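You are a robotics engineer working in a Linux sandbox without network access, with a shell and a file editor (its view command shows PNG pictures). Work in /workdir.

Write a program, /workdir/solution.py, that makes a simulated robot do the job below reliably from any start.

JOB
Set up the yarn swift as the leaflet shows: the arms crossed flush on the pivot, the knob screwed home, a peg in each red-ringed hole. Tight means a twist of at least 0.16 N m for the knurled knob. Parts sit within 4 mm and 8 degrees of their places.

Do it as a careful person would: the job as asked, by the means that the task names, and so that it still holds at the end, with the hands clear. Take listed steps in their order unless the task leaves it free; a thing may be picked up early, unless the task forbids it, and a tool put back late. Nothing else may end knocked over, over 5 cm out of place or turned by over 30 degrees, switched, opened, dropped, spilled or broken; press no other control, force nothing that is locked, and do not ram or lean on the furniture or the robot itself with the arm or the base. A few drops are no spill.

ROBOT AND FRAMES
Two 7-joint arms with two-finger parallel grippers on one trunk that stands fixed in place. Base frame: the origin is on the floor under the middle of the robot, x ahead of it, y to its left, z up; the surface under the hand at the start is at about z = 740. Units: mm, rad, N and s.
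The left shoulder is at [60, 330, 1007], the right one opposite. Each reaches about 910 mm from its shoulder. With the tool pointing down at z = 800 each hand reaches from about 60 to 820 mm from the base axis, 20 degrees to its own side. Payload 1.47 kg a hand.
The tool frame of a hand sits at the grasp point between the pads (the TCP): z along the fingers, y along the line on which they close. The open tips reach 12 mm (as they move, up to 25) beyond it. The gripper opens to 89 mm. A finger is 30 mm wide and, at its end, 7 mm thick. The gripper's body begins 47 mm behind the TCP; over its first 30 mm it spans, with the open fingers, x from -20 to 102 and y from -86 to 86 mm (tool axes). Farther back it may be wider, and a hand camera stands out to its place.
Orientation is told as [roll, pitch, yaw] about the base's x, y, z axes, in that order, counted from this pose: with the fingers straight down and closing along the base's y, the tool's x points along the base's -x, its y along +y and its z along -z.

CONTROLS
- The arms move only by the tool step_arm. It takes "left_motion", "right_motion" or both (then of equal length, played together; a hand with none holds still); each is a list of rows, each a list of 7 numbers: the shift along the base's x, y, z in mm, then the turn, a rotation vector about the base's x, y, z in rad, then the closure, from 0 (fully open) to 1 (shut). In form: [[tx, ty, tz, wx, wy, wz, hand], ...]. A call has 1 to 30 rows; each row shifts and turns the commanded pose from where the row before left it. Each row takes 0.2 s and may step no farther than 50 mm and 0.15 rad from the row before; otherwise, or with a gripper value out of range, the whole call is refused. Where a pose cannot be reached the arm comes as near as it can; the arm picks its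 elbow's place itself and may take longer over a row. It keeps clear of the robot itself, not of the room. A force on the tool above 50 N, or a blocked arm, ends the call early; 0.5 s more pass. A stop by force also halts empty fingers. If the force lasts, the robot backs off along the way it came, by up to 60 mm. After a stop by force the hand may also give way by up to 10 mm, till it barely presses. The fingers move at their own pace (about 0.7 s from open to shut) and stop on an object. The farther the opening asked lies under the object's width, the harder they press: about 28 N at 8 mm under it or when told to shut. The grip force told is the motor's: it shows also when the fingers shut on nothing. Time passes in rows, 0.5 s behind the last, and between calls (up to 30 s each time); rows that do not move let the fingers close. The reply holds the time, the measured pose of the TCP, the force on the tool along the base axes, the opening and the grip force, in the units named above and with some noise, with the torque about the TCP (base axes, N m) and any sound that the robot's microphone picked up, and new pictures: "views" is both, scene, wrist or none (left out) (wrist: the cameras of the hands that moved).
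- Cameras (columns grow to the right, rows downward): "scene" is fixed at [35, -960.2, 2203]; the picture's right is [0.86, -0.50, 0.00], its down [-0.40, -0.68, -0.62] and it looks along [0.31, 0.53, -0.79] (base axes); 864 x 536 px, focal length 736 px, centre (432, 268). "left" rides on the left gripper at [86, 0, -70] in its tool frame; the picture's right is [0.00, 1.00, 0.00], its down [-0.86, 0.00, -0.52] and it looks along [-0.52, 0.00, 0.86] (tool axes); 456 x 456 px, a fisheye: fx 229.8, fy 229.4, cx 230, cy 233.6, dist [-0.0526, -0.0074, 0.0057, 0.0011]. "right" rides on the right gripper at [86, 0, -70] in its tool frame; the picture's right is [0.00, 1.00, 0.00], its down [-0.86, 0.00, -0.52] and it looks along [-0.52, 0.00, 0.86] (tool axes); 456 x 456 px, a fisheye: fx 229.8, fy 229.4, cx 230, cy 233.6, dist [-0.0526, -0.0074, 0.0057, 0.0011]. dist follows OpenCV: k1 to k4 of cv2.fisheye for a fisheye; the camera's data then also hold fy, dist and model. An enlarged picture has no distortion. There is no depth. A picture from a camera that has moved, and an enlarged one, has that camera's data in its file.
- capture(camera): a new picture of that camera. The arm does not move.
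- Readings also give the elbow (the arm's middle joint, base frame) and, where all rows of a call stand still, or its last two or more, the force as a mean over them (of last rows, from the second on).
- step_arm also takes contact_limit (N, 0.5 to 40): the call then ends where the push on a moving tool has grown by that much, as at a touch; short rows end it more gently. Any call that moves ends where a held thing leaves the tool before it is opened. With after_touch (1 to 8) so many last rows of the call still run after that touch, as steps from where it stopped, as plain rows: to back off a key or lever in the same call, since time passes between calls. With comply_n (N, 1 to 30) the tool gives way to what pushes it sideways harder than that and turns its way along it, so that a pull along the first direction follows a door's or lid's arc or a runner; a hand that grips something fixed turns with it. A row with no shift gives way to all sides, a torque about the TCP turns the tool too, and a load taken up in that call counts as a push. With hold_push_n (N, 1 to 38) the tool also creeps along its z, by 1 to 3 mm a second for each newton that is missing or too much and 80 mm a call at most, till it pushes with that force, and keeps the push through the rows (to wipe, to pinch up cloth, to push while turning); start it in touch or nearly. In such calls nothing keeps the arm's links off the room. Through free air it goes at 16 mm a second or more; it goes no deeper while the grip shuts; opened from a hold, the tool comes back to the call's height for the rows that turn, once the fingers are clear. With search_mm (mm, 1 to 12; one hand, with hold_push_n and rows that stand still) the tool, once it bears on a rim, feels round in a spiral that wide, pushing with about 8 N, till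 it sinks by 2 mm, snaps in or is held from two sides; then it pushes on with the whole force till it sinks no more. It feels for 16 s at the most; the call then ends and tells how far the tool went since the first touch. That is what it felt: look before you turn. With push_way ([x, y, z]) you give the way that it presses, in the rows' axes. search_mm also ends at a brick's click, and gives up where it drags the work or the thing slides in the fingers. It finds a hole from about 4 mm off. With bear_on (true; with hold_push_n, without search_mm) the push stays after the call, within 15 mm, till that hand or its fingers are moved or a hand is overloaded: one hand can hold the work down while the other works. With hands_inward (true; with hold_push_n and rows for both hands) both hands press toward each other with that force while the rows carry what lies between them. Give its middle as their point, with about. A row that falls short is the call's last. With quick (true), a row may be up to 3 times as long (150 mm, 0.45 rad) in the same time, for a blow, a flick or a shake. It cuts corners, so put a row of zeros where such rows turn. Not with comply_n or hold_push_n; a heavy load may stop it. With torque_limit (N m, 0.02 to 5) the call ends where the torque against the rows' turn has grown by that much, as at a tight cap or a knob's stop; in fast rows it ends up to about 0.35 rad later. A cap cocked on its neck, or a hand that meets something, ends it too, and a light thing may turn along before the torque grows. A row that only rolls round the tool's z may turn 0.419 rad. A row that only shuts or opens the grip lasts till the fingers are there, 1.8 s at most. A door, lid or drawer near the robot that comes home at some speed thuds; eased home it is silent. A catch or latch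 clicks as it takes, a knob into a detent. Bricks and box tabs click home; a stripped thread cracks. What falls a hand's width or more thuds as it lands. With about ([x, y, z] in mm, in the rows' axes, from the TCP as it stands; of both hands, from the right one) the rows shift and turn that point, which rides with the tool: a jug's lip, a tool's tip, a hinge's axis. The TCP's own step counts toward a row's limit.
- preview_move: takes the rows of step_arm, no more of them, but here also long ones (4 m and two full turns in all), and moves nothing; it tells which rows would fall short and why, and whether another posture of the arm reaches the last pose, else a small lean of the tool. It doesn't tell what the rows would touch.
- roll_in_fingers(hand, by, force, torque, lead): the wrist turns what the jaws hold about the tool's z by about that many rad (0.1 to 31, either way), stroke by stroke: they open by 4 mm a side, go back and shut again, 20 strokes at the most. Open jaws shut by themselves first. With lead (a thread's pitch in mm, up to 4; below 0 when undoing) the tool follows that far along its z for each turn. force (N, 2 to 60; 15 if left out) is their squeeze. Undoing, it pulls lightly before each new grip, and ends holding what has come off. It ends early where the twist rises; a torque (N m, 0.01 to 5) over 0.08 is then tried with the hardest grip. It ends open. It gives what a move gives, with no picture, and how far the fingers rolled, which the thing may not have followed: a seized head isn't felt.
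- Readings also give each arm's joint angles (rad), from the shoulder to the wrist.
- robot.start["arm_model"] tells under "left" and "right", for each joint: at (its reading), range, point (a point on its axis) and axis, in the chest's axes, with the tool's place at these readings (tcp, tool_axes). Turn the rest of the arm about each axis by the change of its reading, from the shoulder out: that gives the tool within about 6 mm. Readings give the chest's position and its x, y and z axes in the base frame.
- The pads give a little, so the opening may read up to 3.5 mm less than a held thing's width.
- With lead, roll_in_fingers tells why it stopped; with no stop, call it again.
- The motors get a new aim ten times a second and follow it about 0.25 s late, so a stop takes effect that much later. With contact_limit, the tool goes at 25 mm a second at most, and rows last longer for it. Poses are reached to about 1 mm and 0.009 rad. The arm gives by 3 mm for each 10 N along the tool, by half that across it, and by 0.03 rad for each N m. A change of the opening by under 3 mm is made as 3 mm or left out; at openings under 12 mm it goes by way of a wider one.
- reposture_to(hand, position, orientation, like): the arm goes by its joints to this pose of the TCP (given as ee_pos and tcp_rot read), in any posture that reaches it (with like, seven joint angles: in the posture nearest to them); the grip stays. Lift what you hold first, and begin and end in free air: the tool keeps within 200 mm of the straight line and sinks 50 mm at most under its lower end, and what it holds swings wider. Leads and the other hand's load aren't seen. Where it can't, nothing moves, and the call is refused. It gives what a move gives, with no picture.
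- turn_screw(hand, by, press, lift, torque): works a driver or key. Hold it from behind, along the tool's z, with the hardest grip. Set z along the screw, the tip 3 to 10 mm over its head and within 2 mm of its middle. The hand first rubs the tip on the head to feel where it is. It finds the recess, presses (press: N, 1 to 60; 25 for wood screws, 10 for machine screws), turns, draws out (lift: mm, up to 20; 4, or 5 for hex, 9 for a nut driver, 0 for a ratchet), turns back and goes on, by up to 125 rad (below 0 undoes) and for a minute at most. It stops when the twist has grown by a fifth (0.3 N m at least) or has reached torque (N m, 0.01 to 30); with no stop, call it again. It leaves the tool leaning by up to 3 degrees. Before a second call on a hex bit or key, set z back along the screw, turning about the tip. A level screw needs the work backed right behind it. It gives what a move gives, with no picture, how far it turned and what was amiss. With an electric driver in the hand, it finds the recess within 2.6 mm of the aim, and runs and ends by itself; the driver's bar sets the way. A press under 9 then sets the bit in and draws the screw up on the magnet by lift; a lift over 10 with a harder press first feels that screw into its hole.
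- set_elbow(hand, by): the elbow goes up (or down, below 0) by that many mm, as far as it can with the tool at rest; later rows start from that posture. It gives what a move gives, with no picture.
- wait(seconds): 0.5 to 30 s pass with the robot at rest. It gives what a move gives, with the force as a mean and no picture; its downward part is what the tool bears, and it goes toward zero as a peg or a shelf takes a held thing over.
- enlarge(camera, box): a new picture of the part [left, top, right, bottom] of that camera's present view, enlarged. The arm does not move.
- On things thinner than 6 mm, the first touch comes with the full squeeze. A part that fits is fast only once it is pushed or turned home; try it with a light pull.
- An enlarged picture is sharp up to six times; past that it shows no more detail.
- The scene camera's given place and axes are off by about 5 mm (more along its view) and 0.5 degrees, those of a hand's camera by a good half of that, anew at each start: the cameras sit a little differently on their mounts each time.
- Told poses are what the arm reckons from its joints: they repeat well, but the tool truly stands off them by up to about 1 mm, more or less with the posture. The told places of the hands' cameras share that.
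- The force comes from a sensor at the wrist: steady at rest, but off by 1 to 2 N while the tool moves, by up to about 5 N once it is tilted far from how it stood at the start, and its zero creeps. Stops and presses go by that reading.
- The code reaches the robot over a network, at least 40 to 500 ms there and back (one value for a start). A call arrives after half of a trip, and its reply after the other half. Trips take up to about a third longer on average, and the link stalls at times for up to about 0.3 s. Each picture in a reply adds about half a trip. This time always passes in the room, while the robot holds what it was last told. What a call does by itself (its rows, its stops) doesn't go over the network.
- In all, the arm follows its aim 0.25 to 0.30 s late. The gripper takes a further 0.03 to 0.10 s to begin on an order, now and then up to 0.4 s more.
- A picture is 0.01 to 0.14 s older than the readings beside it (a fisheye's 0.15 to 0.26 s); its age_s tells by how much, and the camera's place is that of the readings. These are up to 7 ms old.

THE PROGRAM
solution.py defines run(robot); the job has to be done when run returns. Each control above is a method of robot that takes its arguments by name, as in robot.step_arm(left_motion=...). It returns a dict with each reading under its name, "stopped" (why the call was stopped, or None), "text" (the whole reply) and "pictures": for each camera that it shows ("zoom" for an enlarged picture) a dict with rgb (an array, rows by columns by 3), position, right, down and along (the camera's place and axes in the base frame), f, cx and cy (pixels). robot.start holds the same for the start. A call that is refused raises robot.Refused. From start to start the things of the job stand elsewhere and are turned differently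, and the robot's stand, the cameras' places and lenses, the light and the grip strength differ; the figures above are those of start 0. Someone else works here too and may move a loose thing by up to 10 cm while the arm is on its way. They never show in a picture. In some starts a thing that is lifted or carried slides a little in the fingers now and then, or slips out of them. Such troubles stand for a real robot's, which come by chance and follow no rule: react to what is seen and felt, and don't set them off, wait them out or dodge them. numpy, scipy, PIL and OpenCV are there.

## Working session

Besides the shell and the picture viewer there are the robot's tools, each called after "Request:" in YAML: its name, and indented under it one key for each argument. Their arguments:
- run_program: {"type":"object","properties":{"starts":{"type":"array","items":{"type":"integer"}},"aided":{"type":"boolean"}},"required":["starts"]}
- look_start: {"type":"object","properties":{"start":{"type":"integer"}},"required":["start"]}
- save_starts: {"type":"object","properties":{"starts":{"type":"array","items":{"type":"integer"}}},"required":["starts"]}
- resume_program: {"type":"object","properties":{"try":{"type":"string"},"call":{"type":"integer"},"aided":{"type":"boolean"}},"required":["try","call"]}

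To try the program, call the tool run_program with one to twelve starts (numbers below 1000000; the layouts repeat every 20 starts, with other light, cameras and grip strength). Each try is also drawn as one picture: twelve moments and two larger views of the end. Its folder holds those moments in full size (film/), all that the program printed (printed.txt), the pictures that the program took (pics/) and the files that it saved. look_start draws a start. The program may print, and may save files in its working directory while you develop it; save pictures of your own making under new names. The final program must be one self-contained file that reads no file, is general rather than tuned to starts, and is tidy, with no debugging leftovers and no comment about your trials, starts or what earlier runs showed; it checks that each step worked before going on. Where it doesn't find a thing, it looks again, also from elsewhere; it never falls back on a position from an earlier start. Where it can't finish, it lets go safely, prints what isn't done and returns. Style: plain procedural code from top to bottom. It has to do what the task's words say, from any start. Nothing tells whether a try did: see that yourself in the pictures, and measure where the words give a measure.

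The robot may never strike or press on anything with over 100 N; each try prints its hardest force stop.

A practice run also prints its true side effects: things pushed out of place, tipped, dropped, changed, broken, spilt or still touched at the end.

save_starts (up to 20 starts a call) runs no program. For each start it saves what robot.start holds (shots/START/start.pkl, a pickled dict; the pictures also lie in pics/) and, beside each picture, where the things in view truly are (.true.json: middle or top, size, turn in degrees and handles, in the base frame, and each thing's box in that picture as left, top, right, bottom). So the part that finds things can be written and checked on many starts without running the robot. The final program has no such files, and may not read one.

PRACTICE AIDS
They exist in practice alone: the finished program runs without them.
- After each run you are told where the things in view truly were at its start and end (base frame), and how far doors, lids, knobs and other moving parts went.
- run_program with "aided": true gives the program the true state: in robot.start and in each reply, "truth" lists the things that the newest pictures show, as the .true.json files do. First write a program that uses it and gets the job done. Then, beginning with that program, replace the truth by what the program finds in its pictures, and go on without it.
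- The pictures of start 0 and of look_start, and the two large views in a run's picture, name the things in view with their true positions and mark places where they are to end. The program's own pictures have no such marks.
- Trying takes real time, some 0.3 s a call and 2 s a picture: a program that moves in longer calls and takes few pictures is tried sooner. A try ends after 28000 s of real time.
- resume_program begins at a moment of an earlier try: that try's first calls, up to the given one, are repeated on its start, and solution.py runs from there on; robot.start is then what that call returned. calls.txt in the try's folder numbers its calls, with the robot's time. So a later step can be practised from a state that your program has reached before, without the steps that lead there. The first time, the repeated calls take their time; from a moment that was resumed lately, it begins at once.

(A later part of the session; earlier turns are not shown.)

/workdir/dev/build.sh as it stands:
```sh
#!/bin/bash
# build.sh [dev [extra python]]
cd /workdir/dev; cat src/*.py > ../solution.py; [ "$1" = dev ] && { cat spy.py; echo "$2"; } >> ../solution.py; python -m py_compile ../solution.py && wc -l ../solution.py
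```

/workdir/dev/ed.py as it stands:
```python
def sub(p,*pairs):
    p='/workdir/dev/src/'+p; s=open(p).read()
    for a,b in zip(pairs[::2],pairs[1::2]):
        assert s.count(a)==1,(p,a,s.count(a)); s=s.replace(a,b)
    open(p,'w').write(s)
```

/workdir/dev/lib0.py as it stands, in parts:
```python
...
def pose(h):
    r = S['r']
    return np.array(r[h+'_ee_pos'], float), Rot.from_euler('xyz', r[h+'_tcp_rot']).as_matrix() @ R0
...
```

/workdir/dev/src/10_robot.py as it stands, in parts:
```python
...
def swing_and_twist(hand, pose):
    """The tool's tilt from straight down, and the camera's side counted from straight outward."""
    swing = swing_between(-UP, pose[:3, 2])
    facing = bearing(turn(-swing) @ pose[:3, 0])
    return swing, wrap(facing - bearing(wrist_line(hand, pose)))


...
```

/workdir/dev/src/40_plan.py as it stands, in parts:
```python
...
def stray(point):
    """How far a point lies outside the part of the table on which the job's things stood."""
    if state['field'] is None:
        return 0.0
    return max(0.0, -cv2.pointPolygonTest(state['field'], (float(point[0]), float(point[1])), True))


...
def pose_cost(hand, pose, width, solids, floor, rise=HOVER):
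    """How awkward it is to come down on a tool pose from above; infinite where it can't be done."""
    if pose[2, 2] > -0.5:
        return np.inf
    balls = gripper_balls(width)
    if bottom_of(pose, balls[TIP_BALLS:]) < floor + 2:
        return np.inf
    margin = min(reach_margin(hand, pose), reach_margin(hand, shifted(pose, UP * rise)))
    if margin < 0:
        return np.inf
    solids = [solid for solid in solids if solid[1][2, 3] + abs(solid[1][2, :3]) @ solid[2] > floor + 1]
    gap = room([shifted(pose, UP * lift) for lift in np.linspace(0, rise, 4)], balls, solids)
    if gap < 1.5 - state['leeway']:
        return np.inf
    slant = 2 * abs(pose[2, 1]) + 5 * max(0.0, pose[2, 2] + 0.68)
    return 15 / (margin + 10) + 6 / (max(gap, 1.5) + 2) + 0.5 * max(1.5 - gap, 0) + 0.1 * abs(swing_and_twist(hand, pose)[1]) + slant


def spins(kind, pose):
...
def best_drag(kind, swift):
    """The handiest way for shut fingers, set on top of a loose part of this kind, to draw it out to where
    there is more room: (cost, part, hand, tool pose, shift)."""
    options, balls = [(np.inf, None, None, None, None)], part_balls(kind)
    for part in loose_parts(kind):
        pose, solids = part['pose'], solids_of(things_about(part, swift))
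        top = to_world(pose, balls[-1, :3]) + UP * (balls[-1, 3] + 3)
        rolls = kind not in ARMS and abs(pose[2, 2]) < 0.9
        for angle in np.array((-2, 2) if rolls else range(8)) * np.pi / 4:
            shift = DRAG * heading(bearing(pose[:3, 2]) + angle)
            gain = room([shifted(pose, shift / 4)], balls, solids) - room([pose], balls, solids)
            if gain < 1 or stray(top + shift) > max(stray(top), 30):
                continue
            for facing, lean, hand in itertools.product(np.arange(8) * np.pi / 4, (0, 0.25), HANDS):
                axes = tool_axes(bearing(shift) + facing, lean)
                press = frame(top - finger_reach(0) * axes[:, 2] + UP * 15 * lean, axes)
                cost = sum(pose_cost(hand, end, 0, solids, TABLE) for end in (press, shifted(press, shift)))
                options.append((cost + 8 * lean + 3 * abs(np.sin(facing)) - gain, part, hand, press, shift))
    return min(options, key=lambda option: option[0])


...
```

```bash
cd /workdir/dev; export OMP_NUM_THREADS=1
python - <<'E'
from ed import sub
sub('40_plan.py',
"if gain < 1 or stray(top + shift) > max(stray(top), 30):","if gain < 1 or stray(top + shift) > max(stray(top), 75):",
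"""    slant = 2 * abs(pose[2, 1]) + 5 * max(0.0, pose[2, 2] + 0.68)
    return 15 / (margin + 10) + 6 / (max(gap, 1.5) + 2) + 0.5 * max(1.5 - gap, 0) + 0.1 * abs(swing_and_twist(hand, pose)[1]) + slant
""",
"""    slant = 2 * abs(pose[2, 1]) + 5 * max(0.0, pose[2, 2] + 0.68)
    squeeze = 6 / (max(gap, 1.5) + 2) + 0.5 * max(1.5 - gap, 0)
    return 15 / (margin + 10) + squeeze + slant + 0.1 * abs(swing_and_twist(hand, pose)[1])
""")
E
awk 'length>120{print FILENAME": "FNR}' src/*.py
(timeout 560 python mock.py none 0 20 2>&1 | tail -22) & (timeout 560 python tb3.py g0 2>&1 | tail -20; ) ; wait
```

```text
g0 ['fell peg [ 455. -379.] up 0.0 gap 0'] base [ 557. -120.]
  relay 0.1s False [([455.0, -379.0], 0.0)]
  helpful_spin 9.5s 0.00 [([455.0, -379.0], 0.0)]
  relay 0.1s False [([455.0, -379.0], 0.0)]
  helpful_spin 9.4s 0.00 [([455.0, -379.0], 0.0)]
  drag_clear 0.1s  [([456.0, -392.0], 0.0)]
  pick_up 0.0s True [([456.0, -392.0], 0.0)]
   ['dragged']
....................
```

```bash
cd /workdir/dev; export OMP_NUM_THREADS=1
(timeout 570 python mock.py shove 0 20 2>&1 | tail -8) & (timeout 570 python mock.py drop 0 16 -a 2>&1 | tail -22 ) ; wait
```

```text
......6 OK 9 498s/9s ['fell dark arm [603. 211.] up 0', 'laid over', 'reach left -20 in relay/put_down/let_go'] Trouble: the dark arm slipped out of the fingers.
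.............................
```

```bash
cd /workdir/dev; export OMP_NUM_THREADS=1; cp -r src src_v4; ./build.sh dev "$(python rdrops.py kg)"
```

```text
1953 ../solution.py
```

Request:
run_program:
  starts: [251,252,242,253,254,255,256,257,258,259]

```text
start 251: the program ran to its end; ended at 730 s after 368 calls; force stops 0; side effects: none; picture: runs/046_start251/film.png
truly, at the start (base frame, mm): swift base middle [578.0, 55.0, 781.0], turned 64.0 degrees; dark swift arm middle [514.0, 208.0, 749.0], turned -4.0 degrees; pale swift arm middle [670.0, 379.0, 749.0], turned 162.0 degrees; yarn peg middle [483.0, -97.0, 800.0], turned -90.0 degrees; yarn peg middle [535.0, -97.0, 800.0], turned -90.0 degrees; yarn peg middle [587.0, -97.0, 800.0], turned -90.0 degrees; yarn peg middle [639.0, -97.0, 800.0], turned -90.0 degrees; knurled knob middle [656.0, -171.0, 751.0], turned -16.0 degrees; peg holder middle [561.0, -97.0, 750.0], turned -90.0 degrees; knob nut middle [408.0, 488.0, 752.0], turned -90.0 degrees
truly, at the end (base frame, mm): swift base middle [578.0, 54.0, 781.0], turned 64.0 degrees; dark swift arm middle [578.0, 54.0, 799.0], turned 38.0 degrees; pale swift arm middle [578.0, 54.0, 799.0], turned 128.0 degrees; yarn peg middle [674.0, 128.0, 848.0], turned -139.0 degrees; yarn peg middle [504.0, 150.0, 848.0], turned -52.0 degrees; yarn peg middle [481.0, -21.0, 848.0], turned 134.0 degrees; yarn peg middle [653.0, -43.0, 848.0], turned -89.0 degrees; knurled knob middle [578.0, 54.0, 820.0], turned 71.0 degrees; knob nut middle [408.0, 550.0, 752.0], turned -90.0 degrees; basket handle middle [413.0, 710.0, 757.0], turned -90.0 degrees; knob nut middle [408.0, 488.0, 752.0], turned -90.0 degrees
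Trouble: the knob slipped out of the fingers.
Trouble: the peg slipped out of the fingers.
659s relayed peg True
The yarn swift is set up.

start 252: the program ran to its end; ended at 774 s after 371 calls; force stops 0; side effects: none; picture: runs/046_start252/film.png
truly, at the start (base frame, mm): swift base middle [548.0, 367.0, 781.0], turned -159.0 degrees; dark swift arm middle [301.0, 635.0, 749.0], turned -144.0 degrees; pale swift arm middle [447.0, 550.0, 749.0], turned 39.0 degrees; yarn peg middle [614.0, 215.0, 800.0], turned -48.0 degrees; yarn peg middle [653.0, 250.0, 800.0], turned -48.0 degrees; yarn peg middle [691.0, 285.0, 800.0], turned -48.0 degrees; yarn peg middle [730.0, 319.0, 800.0], turned -48.0 degrees; knurled knob middle [630.0, 504.0, 751.0], turned 40.0 degrees; leaflet middle [758.0, 676.0, 873.0], turned -42.0 degrees; knob nut middle [120.0, 669.0, 752.0], turned -45.0 degrees; peg holder middle [672.0, 267.0, 750.0], turned -48.0 degrees
truly, at the end (base frame, mm): swift base middle [549.0, 367.0, 781.0], turned -159.0 degrees; dark swift arm middle [549.0, 367.0, 799.0], turned -173.0 degrees; pale swift arm middle [549.0, 367.0, 799.0], turned -83.0 degrees; yarn peg middle [534.0, 489.0, 848.0], turned -71.0 degrees; yarn peg middle [427.0, 353.0, 848.0], turned -176.0 degrees; yarn peg middle [669.0, 382.0, 848.0], turned -161.0 degrees; yarn peg middle [564.0, 246.0, 848.0], turned 85.0 degrees; knurled knob middle [549.0, 367.0, 820.0], turned 107.0 degrees; knob nut middle [120.0, 669.0, 752.0], turned -45.0 degrees; knob nut middle [76.0, 713.0, 752.0], turned -45.0 degrees; basket hoop middle [203.0, 812.0, 747.0], turned 45.0 degrees
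Trouble: the knob slipped out of the fingers.
Trouble: the peg slipped out of the fingers.
688s relayed peg True
The yarn swift is set up.

start 242: the program ran to its end; ended at 783 s after 384 calls; force stops 0; side effects: none; picture: runs/046_start242/film.png
truly, at the start (base frame, mm): swift base middle [461.0, -2.0, 781.0], turned 8.0 degrees; dark swift arm middle [530.0, 259.0, 749.0], turned -176.0 degrees; pale swift arm middle [497.0, 163.0, 749.0], turned 11.0 degrees; yarn peg middle [314.0, -159.0, 800.0], turned -125.0 degrees; yarn peg middle [356.0, -189.0, 800.0], turned -125.0 degrees; yarn peg middle [399.0, -219.0, 800.0], turned -125.0 degrees; yarn peg middle [441.0, -249.0, 800.0], turned -125.0 degrees; knurled knob middle [645.0, -211.0, 751.0], turned -24.0 degrees; peg holder middle [377.0, -204.0, 750.0], turned -125.0 degrees; knob nut middle [358.0, 438.0, 752.0], turned -90.0 degrees; basket hoop middle [518.0, 480.0, 747.0], turned 0.0 degrees; knob nut middle [358.0, 500.0, 752.0], turned -90.0 degrees
truly, at the end (base frame, mm): swift base middle [460.0, -2.0, 781.0], turned 8.0 degrees; dark swift arm middle [460.0, -2.0, 799.0], turned 172.0 degrees; pale swift arm middle [460.0, -2.0, 799.0], turned 81.0 degrees; yarn peg middle [339.0, 16.0, 848.0], turned -74.0 degrees; yarn peg middle [581.0, -19.0, 848.0], turned -14.0 degrees; yarn peg middle [479.0, 119.0, 848.0], turned -104.0 degrees; yarn peg middle [442.0, -122.0, 848.0], turned 138.0 degrees; knurled knob middle [460.0, -2.0, 820.0], turned 5.0 degrees; basket handle middle [363.0, 660.0, 757.0], turned -90.0 degrees; knob nut middle [358.0, 500.0, 752.0], turned -90.0 degrees; felt carrot middle [363.0, 819.0, 798.0], turned -90.0 degrees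; knob nut middle [358.0, 438.0, 752.0], turned -90.0 degrees; felt carrot middle [363.0, 875.0, 798.0], turned -90.0 degrees; basket base middle [513.0, 685.0, 816.0], turned -90.0 degrees; carrot holder middle [363.0, 875.0, 750.0], turned -90.0 degrees; yellow picket middle [462.0, 874.0, 791.0], turned -90.0 degrees
Trouble: the knob slipped out of the fingers.
Trouble: the peg slipped out of the fingers.
Trouble: the fingers met something on their way down.
The yarn swift is set up.

start 253: the program ran to its end; ended at 877 s after 413 calls; force stops 0; side effects: none; picture: runs/046_start253/film.png
truly, at the start (base frame, mm): swift base middle [546.0, 6.0, 781.0], turned 177.0 degrees; dark swift arm middle [553.0, 141.0, 749.0], turned -1.0 degrees; pale swift arm middle [617.0, 266.0, 749.0], turned -4.0 degrees; yarn peg middle [391.0, -311.0, 800.0], turned -92.0 degrees; yarn peg middle [443.0, -312.0, 800.0], turned -92.0 degrees; yarn peg middle [495.0, -314.0, 800.0], turned -92.0 degrees; yarn peg middle [547.0, -315.0, 800.0], turned -92.0 degrees; knurled knob middle [418.0, -200.0, 751.0], turned -41.0 degrees; peg holder middle [469.0, -313.0, 750.0], turned -92.0 degrees; knob nut middle [408.0, 388.0, 752.0], turned -90.0 degrees; knob nut middle [408.0, 450.0, 752.0], turned -90.0 degrees; basket hoop middle [568.0, 430.0, 747.0], turned 0.0 degrees
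truly, at the end (base frame, mm): swift base middle [546.0, 6.0, 781.0], turned 177.0 degrees; dark swift arm middle [547.0, 6.0, 799.0], turned -53.0 degrees; pale swift arm middle [547.0, 6.0, 799.0], turned 37.0 degrees; yarn peg middle [473.0, 104.0, 848.0], turned -61.0 degrees; yarn peg middle [644.0, 79.0, 848.0], turned 81.0 degrees; yarn peg middle [449.0, -67.0, 848.0], turned -156.0 degrees; yarn peg middle [621.0, -91.0, 848.0], turned -55.0 degrees; knurled knob middle [546.0, 6.0, 820.0], turned 169.0 degrees; felt carrot middle [413.0, 769.0, 798.0], turned -90.0 degrees; basket handle middle [413.0, 610.0, 757.0], turned -90.0 degrees; felt carrot middle [413.0, 825.0, 798.0], turned -90.0 degrees; knob nut middle [408.0, 450.0, 752.0], turned -90.0 degrees; carrot holder middle [413.0, 825.0, 750.0], turned -90.0 degrees; knob nut middle [408.0, 388.0, 752.0], turned -90.0 degrees; yellow picket middle [512.0, 824.0, 791.0], turned -90.0 degrees; basket base middle [563.0, 635.0, 816.0], turned -90.0 degrees
Trouble: the knob slipped out of the fingers.
317s relayed knob True
Trouble: the peg slipped out of the fingers.
The yarn swift is set up.

start 254: the program ran to its end; ended at 1109 s after 505 calls; force stops 0; side effects: swift knob on the floor; picture: runs/046_start254/film.png
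truly, at the start (base frame, mm): swift base middle [641.0, -174.0, 781.0], turned 118.0 degrees; dark swift arm middle [583.0, 0.0, 749.0], turned -9.0 degrees; pale swift arm middle [557.0, 148.0, 749.0], turned -1.0 degrees; yarn peg middle [563.0, -397.0, 800.0], turned -74.0 degrees; yarn peg middle [613.0, -383.0, 800.0], turned -74.0 degrees; yarn peg middle [663.0, -369.0, 800.0], turned -74.0 degrees; yarn peg middle [713.0, -354.0, 800.0], turned -74.0 degrees; knurled knob middle [780.0, -394.0, 751.0], turned 0.0 degrees; knob nut middle [458.0, 288.0, 752.0], turned -90.0 degrees; peg holder middle [638.0, -376.0, 750.0], turned -74.0 degrees; knob nut middle [458.0, 350.0, 752.0], turned -90.0 degrees; basket hoop middle [618.0, 330.0, 747.0], turned 0.0 degrees
truly, at the end (base frame, mm): swift base middle [641.0, -174.0, 781.0], turned 118.0 degrees; dark swift arm middle [641.0, -174.0, 799.0], turned 45.0 degrees; pale swift arm middle [642.0, -173.0, 799.0], turned -45.0 degrees; yarn peg middle [563.0, -397.0, 800.0], turned -74.0 degrees; yarn peg middle [613.0, -383.0, 800.0], turned -74.0 degrees; yarn peg middle [663.0, -369.0, 800.0], turned -74.0 degrees; yarn peg middle [713.0, -354.0, 800.0], turned -74.0 degrees; felt carrot middle [463.0, 669.0, 798.0], turned -90.0 degrees; felt carrot middle [463.0, 725.0, 798.0], turned -90.0 degrees; basket handle middle [463.0, 510.0, 757.0], turned -90.0 degrees; carrot holder middle [463.0, 725.0, 750.0], turned -90.0 degrees; yellow picket middle [562.0, 724.0, 791.0], turned -90.0 degrees
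Trouble: the knob slipped out of the fingers.
Trouble: no loose knob was found.
Trouble: no loose knob was found.
Trouble: no hand can bring the knob to its place.
Trouble: no hand can bring the knob to its place.
Trouble: no loose knob was found.
Giving up: still in trouble after 6 attempts.
Not done: 4 peg not in place, 1 knob not in place, the knob not tightened.

start 255: the program ran to its end; ended at 1679 s after 851 calls; force stops 0; side effects: swift peg on the floor; picture: runs/046_start255/film.png
truly, at the start (base frame, mm): swift base middle [555.0, -22.0, 781.0], turned -169.0 degrees; dark swift arm middle [614.0, 136.0, 749.0], turned -4.0 degrees; pale swift arm middle [787.0, 261.0, 749.0], turned -14.0 degrees; yarn peg middle [513.0, -313.0, 800.0], turned -82.0 degrees; yarn peg middle [564.0, -306.0, 800.0], turned -82.0 degrees; yarn peg middle [616.0, -298.0, 800.0], turned -82.0 degrees; yarn peg middle [667.0, -291.0, 800.0], turned -82.0 degrees; knurled knob middle [729.0, -134.0, 751.0], turned -63.0 degrees; peg holder middle [590.0, -302.0, 750.0], turned -82.0 degrees; knob nut middle [508.0, 388.0, 752.0], turned -90.0 degrees; knob nut middle [508.0, 450.0, 752.0], turned -90.0 degrees; basket hoop middle [668.0, 430.0, 747.0], turned 0.0 degrees
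truly, at the end (base frame, mm): swift base middle [555.0, -22.0, 781.0], turned -169.0 degrees; dark swift arm middle [555.0, -22.0, 799.0], turned -8.0 degrees; pale swift arm middle [555.0, -22.0, 799.0], turned -99.0 degrees; yarn peg middle [434.0, -4.0, 848.0], turned 77.0 degrees; yarn peg middle [675.0, -40.0, 848.0], turned -24.0 degrees; yarn peg middle [535.0, -142.0, 848.0], turned -68.0 degrees; knurled knob middle [555.0, -22.0, 820.0], turned 151.0 degrees; felt carrot middle [513.0, 769.0, 798.0], turned -90.0 degrees; basket handle middle [513.0, 610.0, 757.0], turned -90.0 degrees; felt carrot middle [513.0, 825.0, 798.0], turned -90.0 degrees; knob nut middle [508.0, 450.0, 752.0], turned -90.0 degrees
Trouble: the knob slipped out of the fingers.
297s spun -0.45 now -8.11
345s relayed knob True
392s relayed knob True
Trouble: the peg slipped out of the fingers.
Trouble: no loose peg was found.
Trouble: no loose peg was found.
Trouble: the peg and its place could not be made out.
1369s relayed peg True
Trouble: no loose peg was found.
Not done: 1 peg not in place.

start 256: the program ran to its end; ended at 1814 s after 980 calls; force stops 0; side effects: swift peg on the floor; picture: runs/046_start256/film.png
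truly, at the start (base frame, mm): swift base middle [605.0, -118.0, 781.0], turned -89.0 degrees; dark swift arm middle [558.0, 159.0, 749.0], turned 1.0 degrees; pale swift arm middle [625.0, 267.0, 749.0], turned -176.0 degrees; yarn peg middle [428.0, -261.0, 800.0], turned -106.0 degrees; yarn peg middle [478.0, -275.0, 800.0], turned -106.0 degrees; yarn peg middle [528.0, -289.0, 800.0], turned -106.0 degrees; yarn peg middle [578.0, -303.0, 800.0], turned -106.0 degrees; knurled knob middle [705.0, -271.0, 751.0], turned 21.0 degrees; peg holder middle [503.0, -282.0, 750.0], turned -106.0 degrees
truly, at the end (base frame, mm): swift base middle [606.0, -117.0, 781.0], turned -89.0 degrees; dark swift arm middle [606.0, -117.0, 799.0], turned 44.0 degrees; pale swift arm middle [606.0, -117.0, 799.0], turned 134.0 degrees; yarn peg middle [215.0, -592.0, 10.0], turned -171.0 degrees; yarn peg middle [693.0, -32.0, 848.0], turned -77.0 degrees; yarn peg middle [521.0, -30.0, 848.0], turned -47.0 degrees; yarn peg middle [691.0, -205.0, 848.0], turned -66.0 degrees; knurled knob middle [606.0, -117.0, 820.0], turned 31.0 degrees; felt carrot middle [463.0, 769.0, 798.0], turned -90.0 degrees; basket handle middle [463.0, 610.0, 757.0], turned -90.0 degrees; felt carrot middle [463.0, 825.0, 798.0], turned -90.0 degrees; knob nut middle [458.0, 450.0, 752.0], turned -90.0 degrees; carrot holder middle [463.0, 825.0, 750.0], turned -90.0 degrees; knob nut middle [458.0, 388.0, 752.0], turned -90.0 degrees
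Trouble: the fingers did not close on the knob.
Trouble: the knob slipped out of the fingers.
Trouble: the peg slipped out of the fingers.
Trouble: the peg and its place could not be made out.
Trouble: no loose peg was found.
Trouble: no loose peg was found.
Trouble: no loose peg was found.
Trouble: no loose peg was found.
Trouble: no loose peg was found.
Not done: 1 peg not in place.

start 257: the program ran to its end; ended at 1001 s after 572 calls; force stops 0; side effects: none; picture: runs/046_start257/film.png
truly, at the start (base frame, mm): swift base middle [461.0, -203.0, 781.0], turned -89.0 degrees; dark swift arm middle [474.0, 60.0, 749.0], turned -1.0 degrees; pale swift arm middle [485.0, 178.0, 749.0], turned 179.0 degrees; yarn peg middle [353.0, -340.0, 800.0], turned -87.0 degrees; yarn peg middle [405.0, -337.0, 800.0], turned -87.0 degrees; yarn peg middle [457.0, -335.0, 800.0], turned -87.0 degrees; yarn peg middle [509.0, -332.0, 800.0], turned -87.0 degrees; knurled knob middle [590.0, -151.0, 751.0], turned -12.0 degrees; leaflet middle [802.0, -41.0, 873.0], turned -85.0 degrees; peg holder middle [431.0, -336.0, 750.0], turned -87.0 degrees; basket hoop middle [518.0, 330.0, 747.0], turned 0.0 degrees; knob nut middle [358.0, 288.0, 752.0], turned -90.0 degrees
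truly, at the end (base frame, mm): swift base middle [426.0, -163.0, 781.0], turned -89.0 degrees; dark swift arm middle [425.0, -163.0, 799.0], turned 22.0 degrees; pale swift arm middle [425.0, -163.0, 799.0], turned 110.0 degrees; yarn peg middle [468.0, -277.0, 848.0], turned -21.0 degrees; yarn peg middle [538.0, -118.0, 848.0], turned -154.0 degrees; yarn peg middle [312.0, -208.0, 848.0], turned -3.0 degrees; yarn peg middle [383.0, -49.0, 848.0], turned -65.0 degrees; knurled knob middle [426.0, -163.0, 820.0], turned 52.0 degrees; felt carrot middle [363.0, 669.0, 798.0], turned -90.0 degrees; basket handle middle [363.0, 510.0, 757.0], turned -90.0 degrees; carrot holder middle [363.0, 725.0, 750.0], turned -90.0 degrees; basket base middle [513.0, 535.0, 816.0], turned -90.0 degrees; lilac picket middle [550.0, 724.0, 791.0], turned -90.0 degrees; knob nut middle [358.0, 350.0, 752.0], turned -90.0 degrees; picket holder middle [528.0, 750.0, 750.0], turned -90.0 degrees
Trouble: the knob slipped out of the fingers.
Trouble: the knob slipped out of the fingers.
Trouble: the peg slipped out of the fingers.
Trouble: the peg slipped out of the fingers.
690s relayed peg True
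775s spun -0.15 now -143.33
802s spun -0.3 now -159.37
Trouble: the peg is not where it was seen.
889s relayed peg True
938s relayed peg True
The yarn swift is set up.

start 258: the program ran to its end; ended at 1374 s after 768 calls; force stops 0; side effects: none; picture: runs/046_start258/film.png
truly, at the start (base frame, mm): swift base middle [721.0, -114.0, 781.0], turned 9.0 degrees; dark swift arm middle [621.0, 134.0, 749.0], turned -179.0 degrees; pale swift arm middle [650.0, 245.0, 749.0], turned -165.0 degrees; yarn peg middle [491.0, -364.0, 800.0], turned -90.0 degrees; yarn peg middle [543.0, -363.0, 800.0], turned -90.0 degrees; yarn peg middle [595.0, -363.0, 800.0], turned -90.0 degrees; yarn peg middle [647.0, -363.0, 800.0], turned -90.0 degrees; knurled knob middle [496.0, -292.0, 751.0], turned -125.0 degrees; knob nut middle [508.0, 338.0, 752.0], turned -90.0 degrees; knob nut middle [508.0, 400.0, 752.0], turned -90.0 degrees; peg holder middle [569.0, -363.0, 750.0], turned -90.0 degrees; basket hoop middle [668.0, 380.0, 747.0], turned 0.0 degrees
truly, at the end (base frame, mm): swift base middle [722.0, -114.0, 781.0], turned 9.0 degrees; dark swift arm middle [722.0, -114.0, 799.0], turned -135.0 degrees; pale swift arm middle [722.0, -114.0, 799.0], turned 135.0 degrees; yarn peg middle [510.0, -563.0, 465.0], turned 4.0 degrees; yarn peg middle [808.0, -27.0, 848.0], turned -133.0 degrees; yarn peg middle [808.0, -199.0, 848.0], turned 15.0 degrees; yarn peg middle [636.0, -200.0, 848.0], turned -75.0 degrees; knurled knob middle [722.0, -114.0, 820.0], turned -117.0 degrees; felt carrot middle [513.0, 719.0, 798.0], turned -90.0 degrees; felt carrot middle [513.0, 775.0, 798.0], turned -90.0 degrees; basket handle middle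 [513.0, 560.0, 757.0], turned -90.0 degrees; carrot holder middle [513.0, 775.0, 750.0], turned -90.0 degrees
Trouble: the knob slipped out of the fingers.
280s relayed knob True
319s relayed knob True
Trouble: the peg slipped out of the fingers.
Trouble: no loose peg was found.
Trouble: no loose peg was found.
Trouble: no loose peg was found.
Not done: 1 peg not in place.

start 259: the program ran to its end; ended at 1607 s after 922 calls; force stops 0; side effects: swift peg on the floor; picture: runs/046_start259/film.png
truly, at the start (base frame, mm): swift base middle [714.0, -182.0, 781.0], turned 112.0 degrees; dark swift arm middle [633.0, 135.0, 749.0], turned 2.0 degrees; pale swift arm middle [650.0, 224.0, 749.0], turned -4.0 degrees; yarn peg middle [497.0, -355.0, 800.0], turned -93.0 degrees; yarn peg middle [549.0, -358.0, 800.0], turned -93.0 degrees; yarn peg middle [601.0, -360.0, 800.0], turned -93.0 degrees; yarn peg middle [653.0, -363.0, 800.0], turned -93.0 degrees; knurled knob middle [804.0, -333.0, 751.0], turned -118.0 degrees; knob nut middle [508.0, 338.0, 752.0], turned -90.0 degrees; peg holder middle [575.0, -359.0, 750.0], turned -93.0 degrees; knob nut middle [508.0, 400.0, 752.0], turned -90.0 degrees; basket hoop middle [668.0, 380.0, 747.0], turned 0.0 degrees
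truly, at the end (base frame, mm): swift base middle [715.0, -182.0, 781.0], turned 111.0 degrees; dark swift arm middle [714.0, -182.0, 799.0], turned 79.0 degrees; pale swift arm middle [714.0, -182.0, 799.0], turned -10.0 degrees; yarn peg middle [522.0, -429.0, 10.0], turned 86.0 degrees; yarn peg middle [690.0, -302.0, 848.0], turned -133.0 degrees; yarn peg middle [593.0, -160.0, 847.0], turned 18.0 degrees; yarn peg middle [833.0, -205.0, 850.0], turned 33.0 degrees; knurled knob middle [715.0, -182.0, 820.0], turned -124.0 degrees; felt carrot middle [513.0, 719.0, 798.0], turned -90.0 degrees; felt carrot middle [513.0, 775.0, 798.0], turned -90.0 degrees; basket handle middle [513.0, 560.0, 757.0], turned -90.0 degrees; carrot holder middle [513.0, 775.0, 750.0], turned -90.0 degrees
Trouble: the knob slipped out of the fingers.
Trouble: the peg slipped out of the fingers.
Trouble: no loose peg was found.
Trouble: no loose peg was found.
Trouble: no loose peg was found.
Trouble: no loose peg was found.
1205s spun 0.6 now 80.21
Trouble: the peg is not where it was seen.
Trouble: no loose peg was found.
Not done: 1 peg not in place.
```

```bash
cd /workdir/dev; cat lg.sh; for s in 254 255 256 258 259; do echo "== $s"; grep -n -i -E "DROPPED|thud|Trouble|dragg|relayed|spun" ../runs/046_start$s/log.txt | cut -c1-170 | head -24; done; ls ../runs/046_start255
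```

```text
#!/bin/bash
# lg.sh RUN [from [to]] : log without finds/steers, only the best fit of each moment
python - "$@" <<'P'
import sys,glob,re
L=open(glob.glob(f'/workdir/runs/{sys.argv[1]}*')[0]+'/log.txt').read().split('\n'); a=int((sys.argv+[0])[2]); b=int((sys.argv+[9999,9999])[3]) if len(sys.argv)>3 else 9999
best=None
for l in L:
    m=re.match(r'(\d+)s +(\w+)',l)
    if not m or not a<=int(m[1])<=b: continue
    if m[2]=='fit':
        s=float(re.search(r'([\d.]+) d \[',l)[1])
        if best and best[0]!=m[1]: print(best[2]); best=None
        if not best or s>best[1]: best=(m[1],s,l)
        continue
    if best: print(best[2]); best=None
    if m[2] not in('find','steer','twist'): print(re.sub(r'stopped in row \d+ \(\w+ hand\): ','',l)[:175])
P
== 254
48:203s DROPPED knob [780.5, -384.6, 830.6]
49:205s TROUBLE in sight_seat the knob slipped out of the fingers [780.5, -384.6, 830.7]
243:397s TROUBLE in mount no loose knob was found [745.8, -61.2, 829.8]
437:586s TROUBLE in mount no loose knob was found [746.0, -69.5, 829.4]
523:757s relayed knob False
524:757s relayed knob False
525:757s TROUBLE in drag_clear no hand can bring the knob to its place [773.3, 351.1, 834.7]
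611:920s relayed knob False
612:920s TROUBLE in drag_clear no hand can bring the knob to its place [766.6, -120.8, 834.9]
752:1094s TROUBLE in mount no loose knob was found [760.5, -134.8, 833.8]
== 255
51:194s DROPPED knob [662.8, -102.0, 825.0]
52:196s TROUBLE in sight_seat the knob slipped out of the fingers [662.8, -102.0, 825.0]
116:254s relayed knob False
119:297s spun -0.45 now -8.11
128:345s relayed knob True
190:392s relayed knob True
315:707s DROPPED peg [564.0, -305.1, 917.6]
316:709s TROUBLE in sight_seat the peg slipped out of the fingers [564.0, -305.1, 917.6]
385:945s TROUBLE in mount no loose peg was found [566.3, 61.0, 1006.2]
434:1094s TROUBLE in mount no loose peg was found [387.5, 26.2, 942.6]
505:1261s TROUBLE in sight_seat the peg and its place could not be made out [430.0, -21.3, 938.3]
546:1369s relayed peg True
584:1452s TROUBLE in mount no loose peg was found [639.9, -27.3, 1006.8]
== 256
52:198s TROUBLE in grip the fingers did not close on the knob [705.7, -271.3, 766.0]
122:275s DROPPED knob [644.5, -323.2, 797.3]
123:277s TROUBLE in sight_seat the knob slipped out of the fingers [644.5, -323.2, 797.2]
259:632s DROPPED peg [393.1, -246.5, 912.6]
260:634s TROUBLE in sight_seat the peg slipped out of the fingers [393.1, -246.5, 912.6]
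331:804s TROUBLE in sight_seat the peg and its place could not be made out [500.4, -185.0, 937.4]
384:942s TROUBLE in mount no loose peg was found [637.5, -14.0, 993.0]
449:1157s TROUBLE in mount no loose peg was found [514.2, -66.4, 1006.4]
498:1306s TROUBLE in mount no loose peg was found [716.9, -67.9, 898.9]
547:1456s TROUBLE in mount no loose peg was found [765.2, -178.6, 897.9]
575:1573s TROUBLE in mount no loose peg was found [332.3, -143.5, 1060.2]
== 258
49:185s DROPPED knob [561.4, -243.6, 846.0]
50:186s TROUBLE in sight_seat the knob slipped out of the fingers [561.4, -243.6, 846.0]
122:280s relayed knob True
184:319s relayed knob True
293:534s DROPPED peg [486.9, -370.7, 951.9]
294:536s TROUBLE in sight_seat the peg slipped out of the fingers [486.9, -370.8, 951.9]
359:760s TROUBLE in mount no loose peg was found [802.3, -201.0, 960.0]
423:961s TROUBLE in mount no loose peg was found [595.4, -20.1, 1007.5]
486:1160s TROUBLE in mount no loose peg was found [602.1, -182.0, 1006.2]
== 259
25:104s DROPPED knob [756.0, -320.2, 810.1]
26:106s TROUBLE in relay the knob slipped out of the fingers [756.2, -320.2, 809.9]
234:422s DROPPED peg [493.4, -360.1, 903.8]
235:423s TROUBLE in sight_seat the peg slipped out of the fingers [493.4, -360.1, 903.8]
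301:646s TROUBLE in mount no loose peg was found [796.5, -269.2, 959.4]
329:752s TROUBLE in mount no loose peg was found [332.2, -143.9, 1060.2]
393:968s TROUBLE in mount no loose peg was found [592.1, -79.6, 1007.1]
418:1032s TROUBLE in mount no loose peg was found [673.7, -140.7, 811.3]
452:1164s relayed peg False
455:1205s spun 0.6 now 80.21
458:1208s TROUBLE in pick_up the peg is not where it was seen [797.3, -96.4, 959.8]
521:1400s TROUBLE in mount no loose peg was found [661.9, -276.0, 1007.1]
calls.txt
film
film.png
log.pkl
log.txt
pics
printed.txt
solution.py
```

View /workdir/runs/046_start255/film.png

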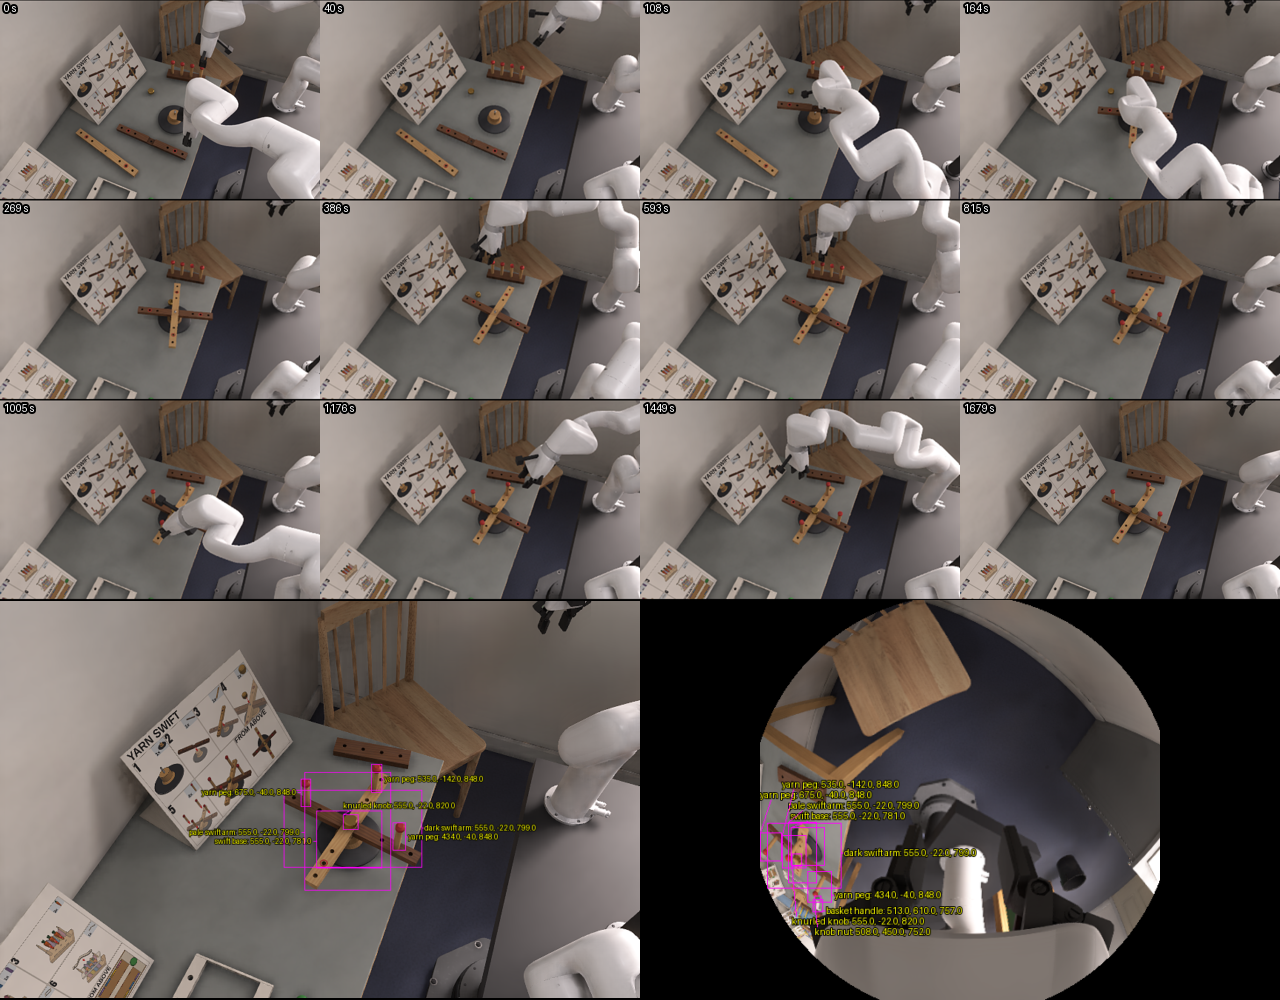

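```bash
cd /workdir/dev; ./lg.sh 046_start255 700 1460 | cut -c1-190 | grep -v -E "^\S+ +(travel|park)" | head -120
```

```text
700s  grip right 21.7 [-0.6, 0.2, 0.0] [0.29, 0.26, -0.25, 2.06, 0.08, 0.84, -0.01]
702s pick True peg right lean (0, 0) w 21.7 F 26.0 twist -0.05
707s DROPPED peg [564.0, -305.1, 917.6]
709s TROUBLE in sight_seat the peg slipped out of the fingers [564.0, -305.1, 917.6]
825s survey 33 [554.0, -20.0] [('peg', True, 446, 1, 795)]
848s  fit 201 peg  0.9 d [-11.6, -1.85, -0.32] [-0.23, -0.21, 0.0] at [434.69, -1.17, 794.68]
848s examined peg True [434.7, -1.17, 794.67] up [0.0, -0.0, 1.0]
850s  fit 207 peg  0.9 d [-0.09, 0.01, 0.08] [0.12, 0.07, 0.0] at [434.52, -1.0, 794.75]
858s  grip right 21.7 [-0.6, 0.2, 0.6] [0.37, 0.17, 0.36, 2.03, -0.07, 0.95, -0.27]
860s pick True peg right lean (0, 0) w 21.7 F 25.7 twist 0.32
863s  fit 209 pale arm  0.93 d [-1.41, -0.57, 0.38] [-0.17, 0.31, -0.35] at [555.14, -21.69, 789.71]
874s  stop right the force on the tool changed by as mu [537.8, -143.1, 903.4]
874s  lower True at [0.2, 0.03, -1.93] F [-0.2, -0.3, 1.1]
879s  fit 210 peg  0.9 d [0.53, 0.7, -0.53] [0.21, 0.19, 0.0] at [536.36, -142.24, 794.47]
879s sits peg True
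897s  fit 211 peg  0.32 d [-1.9, 2.62, 2.78] [4.44, -0.16, 0.0] at [437.06, 7.2, 798.02]
908s  fit 213 peg  0.15 d [-0.4, -1.91, 0.21] [-2.29, 2.48, 0.0] at [432.94, -6.27, 795.35]
917s  fit 215 peg  0.28 d [4.5, 0.8, 3.93] [-1.23, 2.98, -0.0] at [437.69, -2.72, 799.06]
917s sits peg False
917s  fit 217 peg  0.0 d [0.0, 0.0, 0.0] [0.0, 0.0, 0.0] at [676.04, -42.19, 795.0]
927s  fit 219 peg  0.92 d [-1.11, 1.38, -0.61] [0.0, -0.27, 0.0] at [675.3, -40.81, 794.4]
927s sits peg True
927s  fit 220 peg  0.0 d [0.0, 0.0, 0.0] [0.0, 0.0, 0.0] at [535.04, -139.76, 795.0]
936s  fit 222 peg  0.92 d [2.25, -2.92, -0.47] [-0.18, -0.26, 0.0] at [537.65, -142.93, 794.54]
936s sits peg True
936s  fit 223 peg  0.0 d [0.0, 0.0, 0.0] [0.0, 0.0, 0.0] at [572.47, 98.8, 795.0]
945s  fit 225 peg  0.85 d [0.01, 0.17, -0.36] [-0.33, -0.29, 0.0] at [572.88, 98.52, 794.64]
945s sits peg True
945s TROUBLE in mount no loose peg was found [566.3, 61.0, 1006.2]
1061s survey 33 [554.0, -20.0] [('peg', True, 431, 22, 795)]
1085s  fit 232 peg  0.32 d [-0.78, 0.18, 1.17] [0.3, 2.08, -0.0] at [403.57, 15.95, 811.33]
1090s  fit 238 peg  0.42 d [6.67, -1.5, -7.48] [-6.48, 11.73, -0.0] at [391.64, 11.54, 797.09]
1094s  fit 246 peg  0.49 d [-0.78, 9.23, -12.57] [3.19, 0.31, -0.0] at [402.74, 26.29, 782.35]
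1094s examined peg False [431.0, 22.0, 795.0] up [0.0, 0.0, 1.0]
1094s TROUBLE in mount no loose peg was found [387.5, 26.2, 942.6]
1215s survey 33 [554.0, -20.0] [('peg', True, 680, -50, 795)]
1239s  fit 250 peg  0.89 d [-5.0, 9.22, 0.22] [-0.21, 0.14, 0.0] at [674.81, -41.06, 795.22]
1239s examined peg True [674.81, -41.06, 795.22] up [-0.0, -0.0, 1.0]
1244s  fit 253 peg  0.89 d [-0.4, -0.32, -0.45] [0.16, -0.39, 0.0] at [674.96, -41.16, 794.77]
1252s  grip right 21.7 [-0.5, 0.2, 0.0] [-0.04, 0.83, 0.69, 1.2, -0.34, 1.16, -1.0]
1254s pick True peg right lean (0.2, 0) w 21.7 F 26.0 twist 1.2
1257s  fit 264 peg held 0.57 d [0.01, 0.01, 0.13] [0.17, -0.0, -0.0] at [426.78, -58.08, 830.91]
1259s  fit 271 peg held 0.55 d [-3.89, -0.7, -5.36] [-0.43, 4.08, -0.0] at [423.91, -57.89, 832.12]
1261s  fit 281 peg held 0.55 d [-0.9, -0.26, 1.41] [0.85, -10.12, 0.0] at [424.99, -56.54, 830.9]
1261s TROUBLE in sight_seat the peg and its place could not be made out [430.0, -21.3, 938.3]
1264s  fit 293 peg held 0.54 d [-3.86, -0.65, -5.26] [0.55, 4.13, -0.0] at [425.94, -56.59, 855.61]
1278s  stop right the force on the tool changed by as mu [678.0, -121.4, 846.8]
1278s  lower True at [0.47, 0.69, -2.63] F [0.2, -0.2, 1.1]
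1321s survey 13 [557.0, -20.0] [('peg', True, 709, -163, 747)]
1334s  fit 298 peg  0.84 d [-0.01, 0.8, -0.96] [-0.12, -0.39, 0.0] at [709.72, -163.83, 747.9]
1334s examined peg True [709.71, -163.83, 748.01] up [1.0, -0.0, 0.03]
1339s  fit 304 peg  0.85 d [0.11, 0.16, -0.48] [0.19, 0.2, -0.0] at [710.32, -164.02, 747.82]
1344s  grip right 21.7 [-0.3, 0.6, -0.1] [0.04, 0.97, 0.36, 1.23, 0.07, 1.08, 1.27]
1346s pick True peg right lean (-1.9, 0) w 21.7 F 26.0 twist -1.29
1357s  stop right the force on the tool changed by as mu [689.7, -184.5, 771.4]
1357s  lower True at [-0.15, 0.24, 1.06] F [-0.4, 0.7, 0.9]
1369s relayed peg True
1372s  fit 305 peg  0.85 d [-0.38, 0.04, -0.7] [1.71, 0.2, -0.0] at [759.86, -124.84, 746.72]
1372s examined peg True [759.86, -124.84, 746.72] up [1.0, 0.0, 0.04]
1376s  fit 311 peg  0.78 d [0.32, 0.06, 0.35] [-0.11, -0.12, 0.0] at [759.7, -125.15, 747.21]
1384s  grip right 21.7 [-0.1, -0.3, -0.5] [-0.65, 0.94, 0.77, 1.99, -0.44, -0.05, -0.61]
1385s pick True peg right lean (-0.8, 0) w 21.7 F 25.7 twist 0.78
1393s  fit 314 dark arm  0.85 d [-1.95, -1.89, -0.09] [0.2, 0.26, -0.41] at [554.6, -22.4, 789.34]
1406s  stop right the force on the tool changed by as mu [430.6, -22.3, 898.9]
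1406s  lower True at [-0.17, 0.28, -2.07] F [-0.1, -0.2, 0.5]
1411s  fit 315 peg  0.85 d [0.47, -0.17, 0.01] [0.12, 0.31, -0.0] at [433.79, -4.12, 795.01]
1411s sits peg True
1432s  fit 316 peg  0.84 d [0.87, 0.77, 0.37] [-0.18, 0.03, 0.0] at [434.44, -4.47, 795.37]
1432s sits peg True
1432s  fit 318 peg  0.31 d [-0.7, 1.28, -4.81] [1.24, -1.71, -0.0] at [684.47, -39.92, 790.57]
1443s  fit 320 peg  0.22 d [-0.62, 0.39, 1.02] [-1.07, -0.73, 0.0] at [677.85, -37.68, 793.73]
1452s  fit 321 peg  0.31 d [4.31, -4.68, 4.87] [0.3, 0.13, 0.0] at [681.66, -41.21, 799.87]
1452s sits peg False
1452s  fit 323 peg  0.89 d [0.71, -2.3, 0.71] [-0.38, 0.27, 0.0] at [534.5, -142.8, 795.71]
1452s sits peg True
1452s  fit 324 peg  0.89 d [-2.29, 0.23, -0.65] [0.43, 0.71, 0.0] at [574.34, 99.42, 794.36]
1452s sits peg True
1452s TROUBLE in mount no loose peg was found [639.9, -27.3, 1006.8]
```

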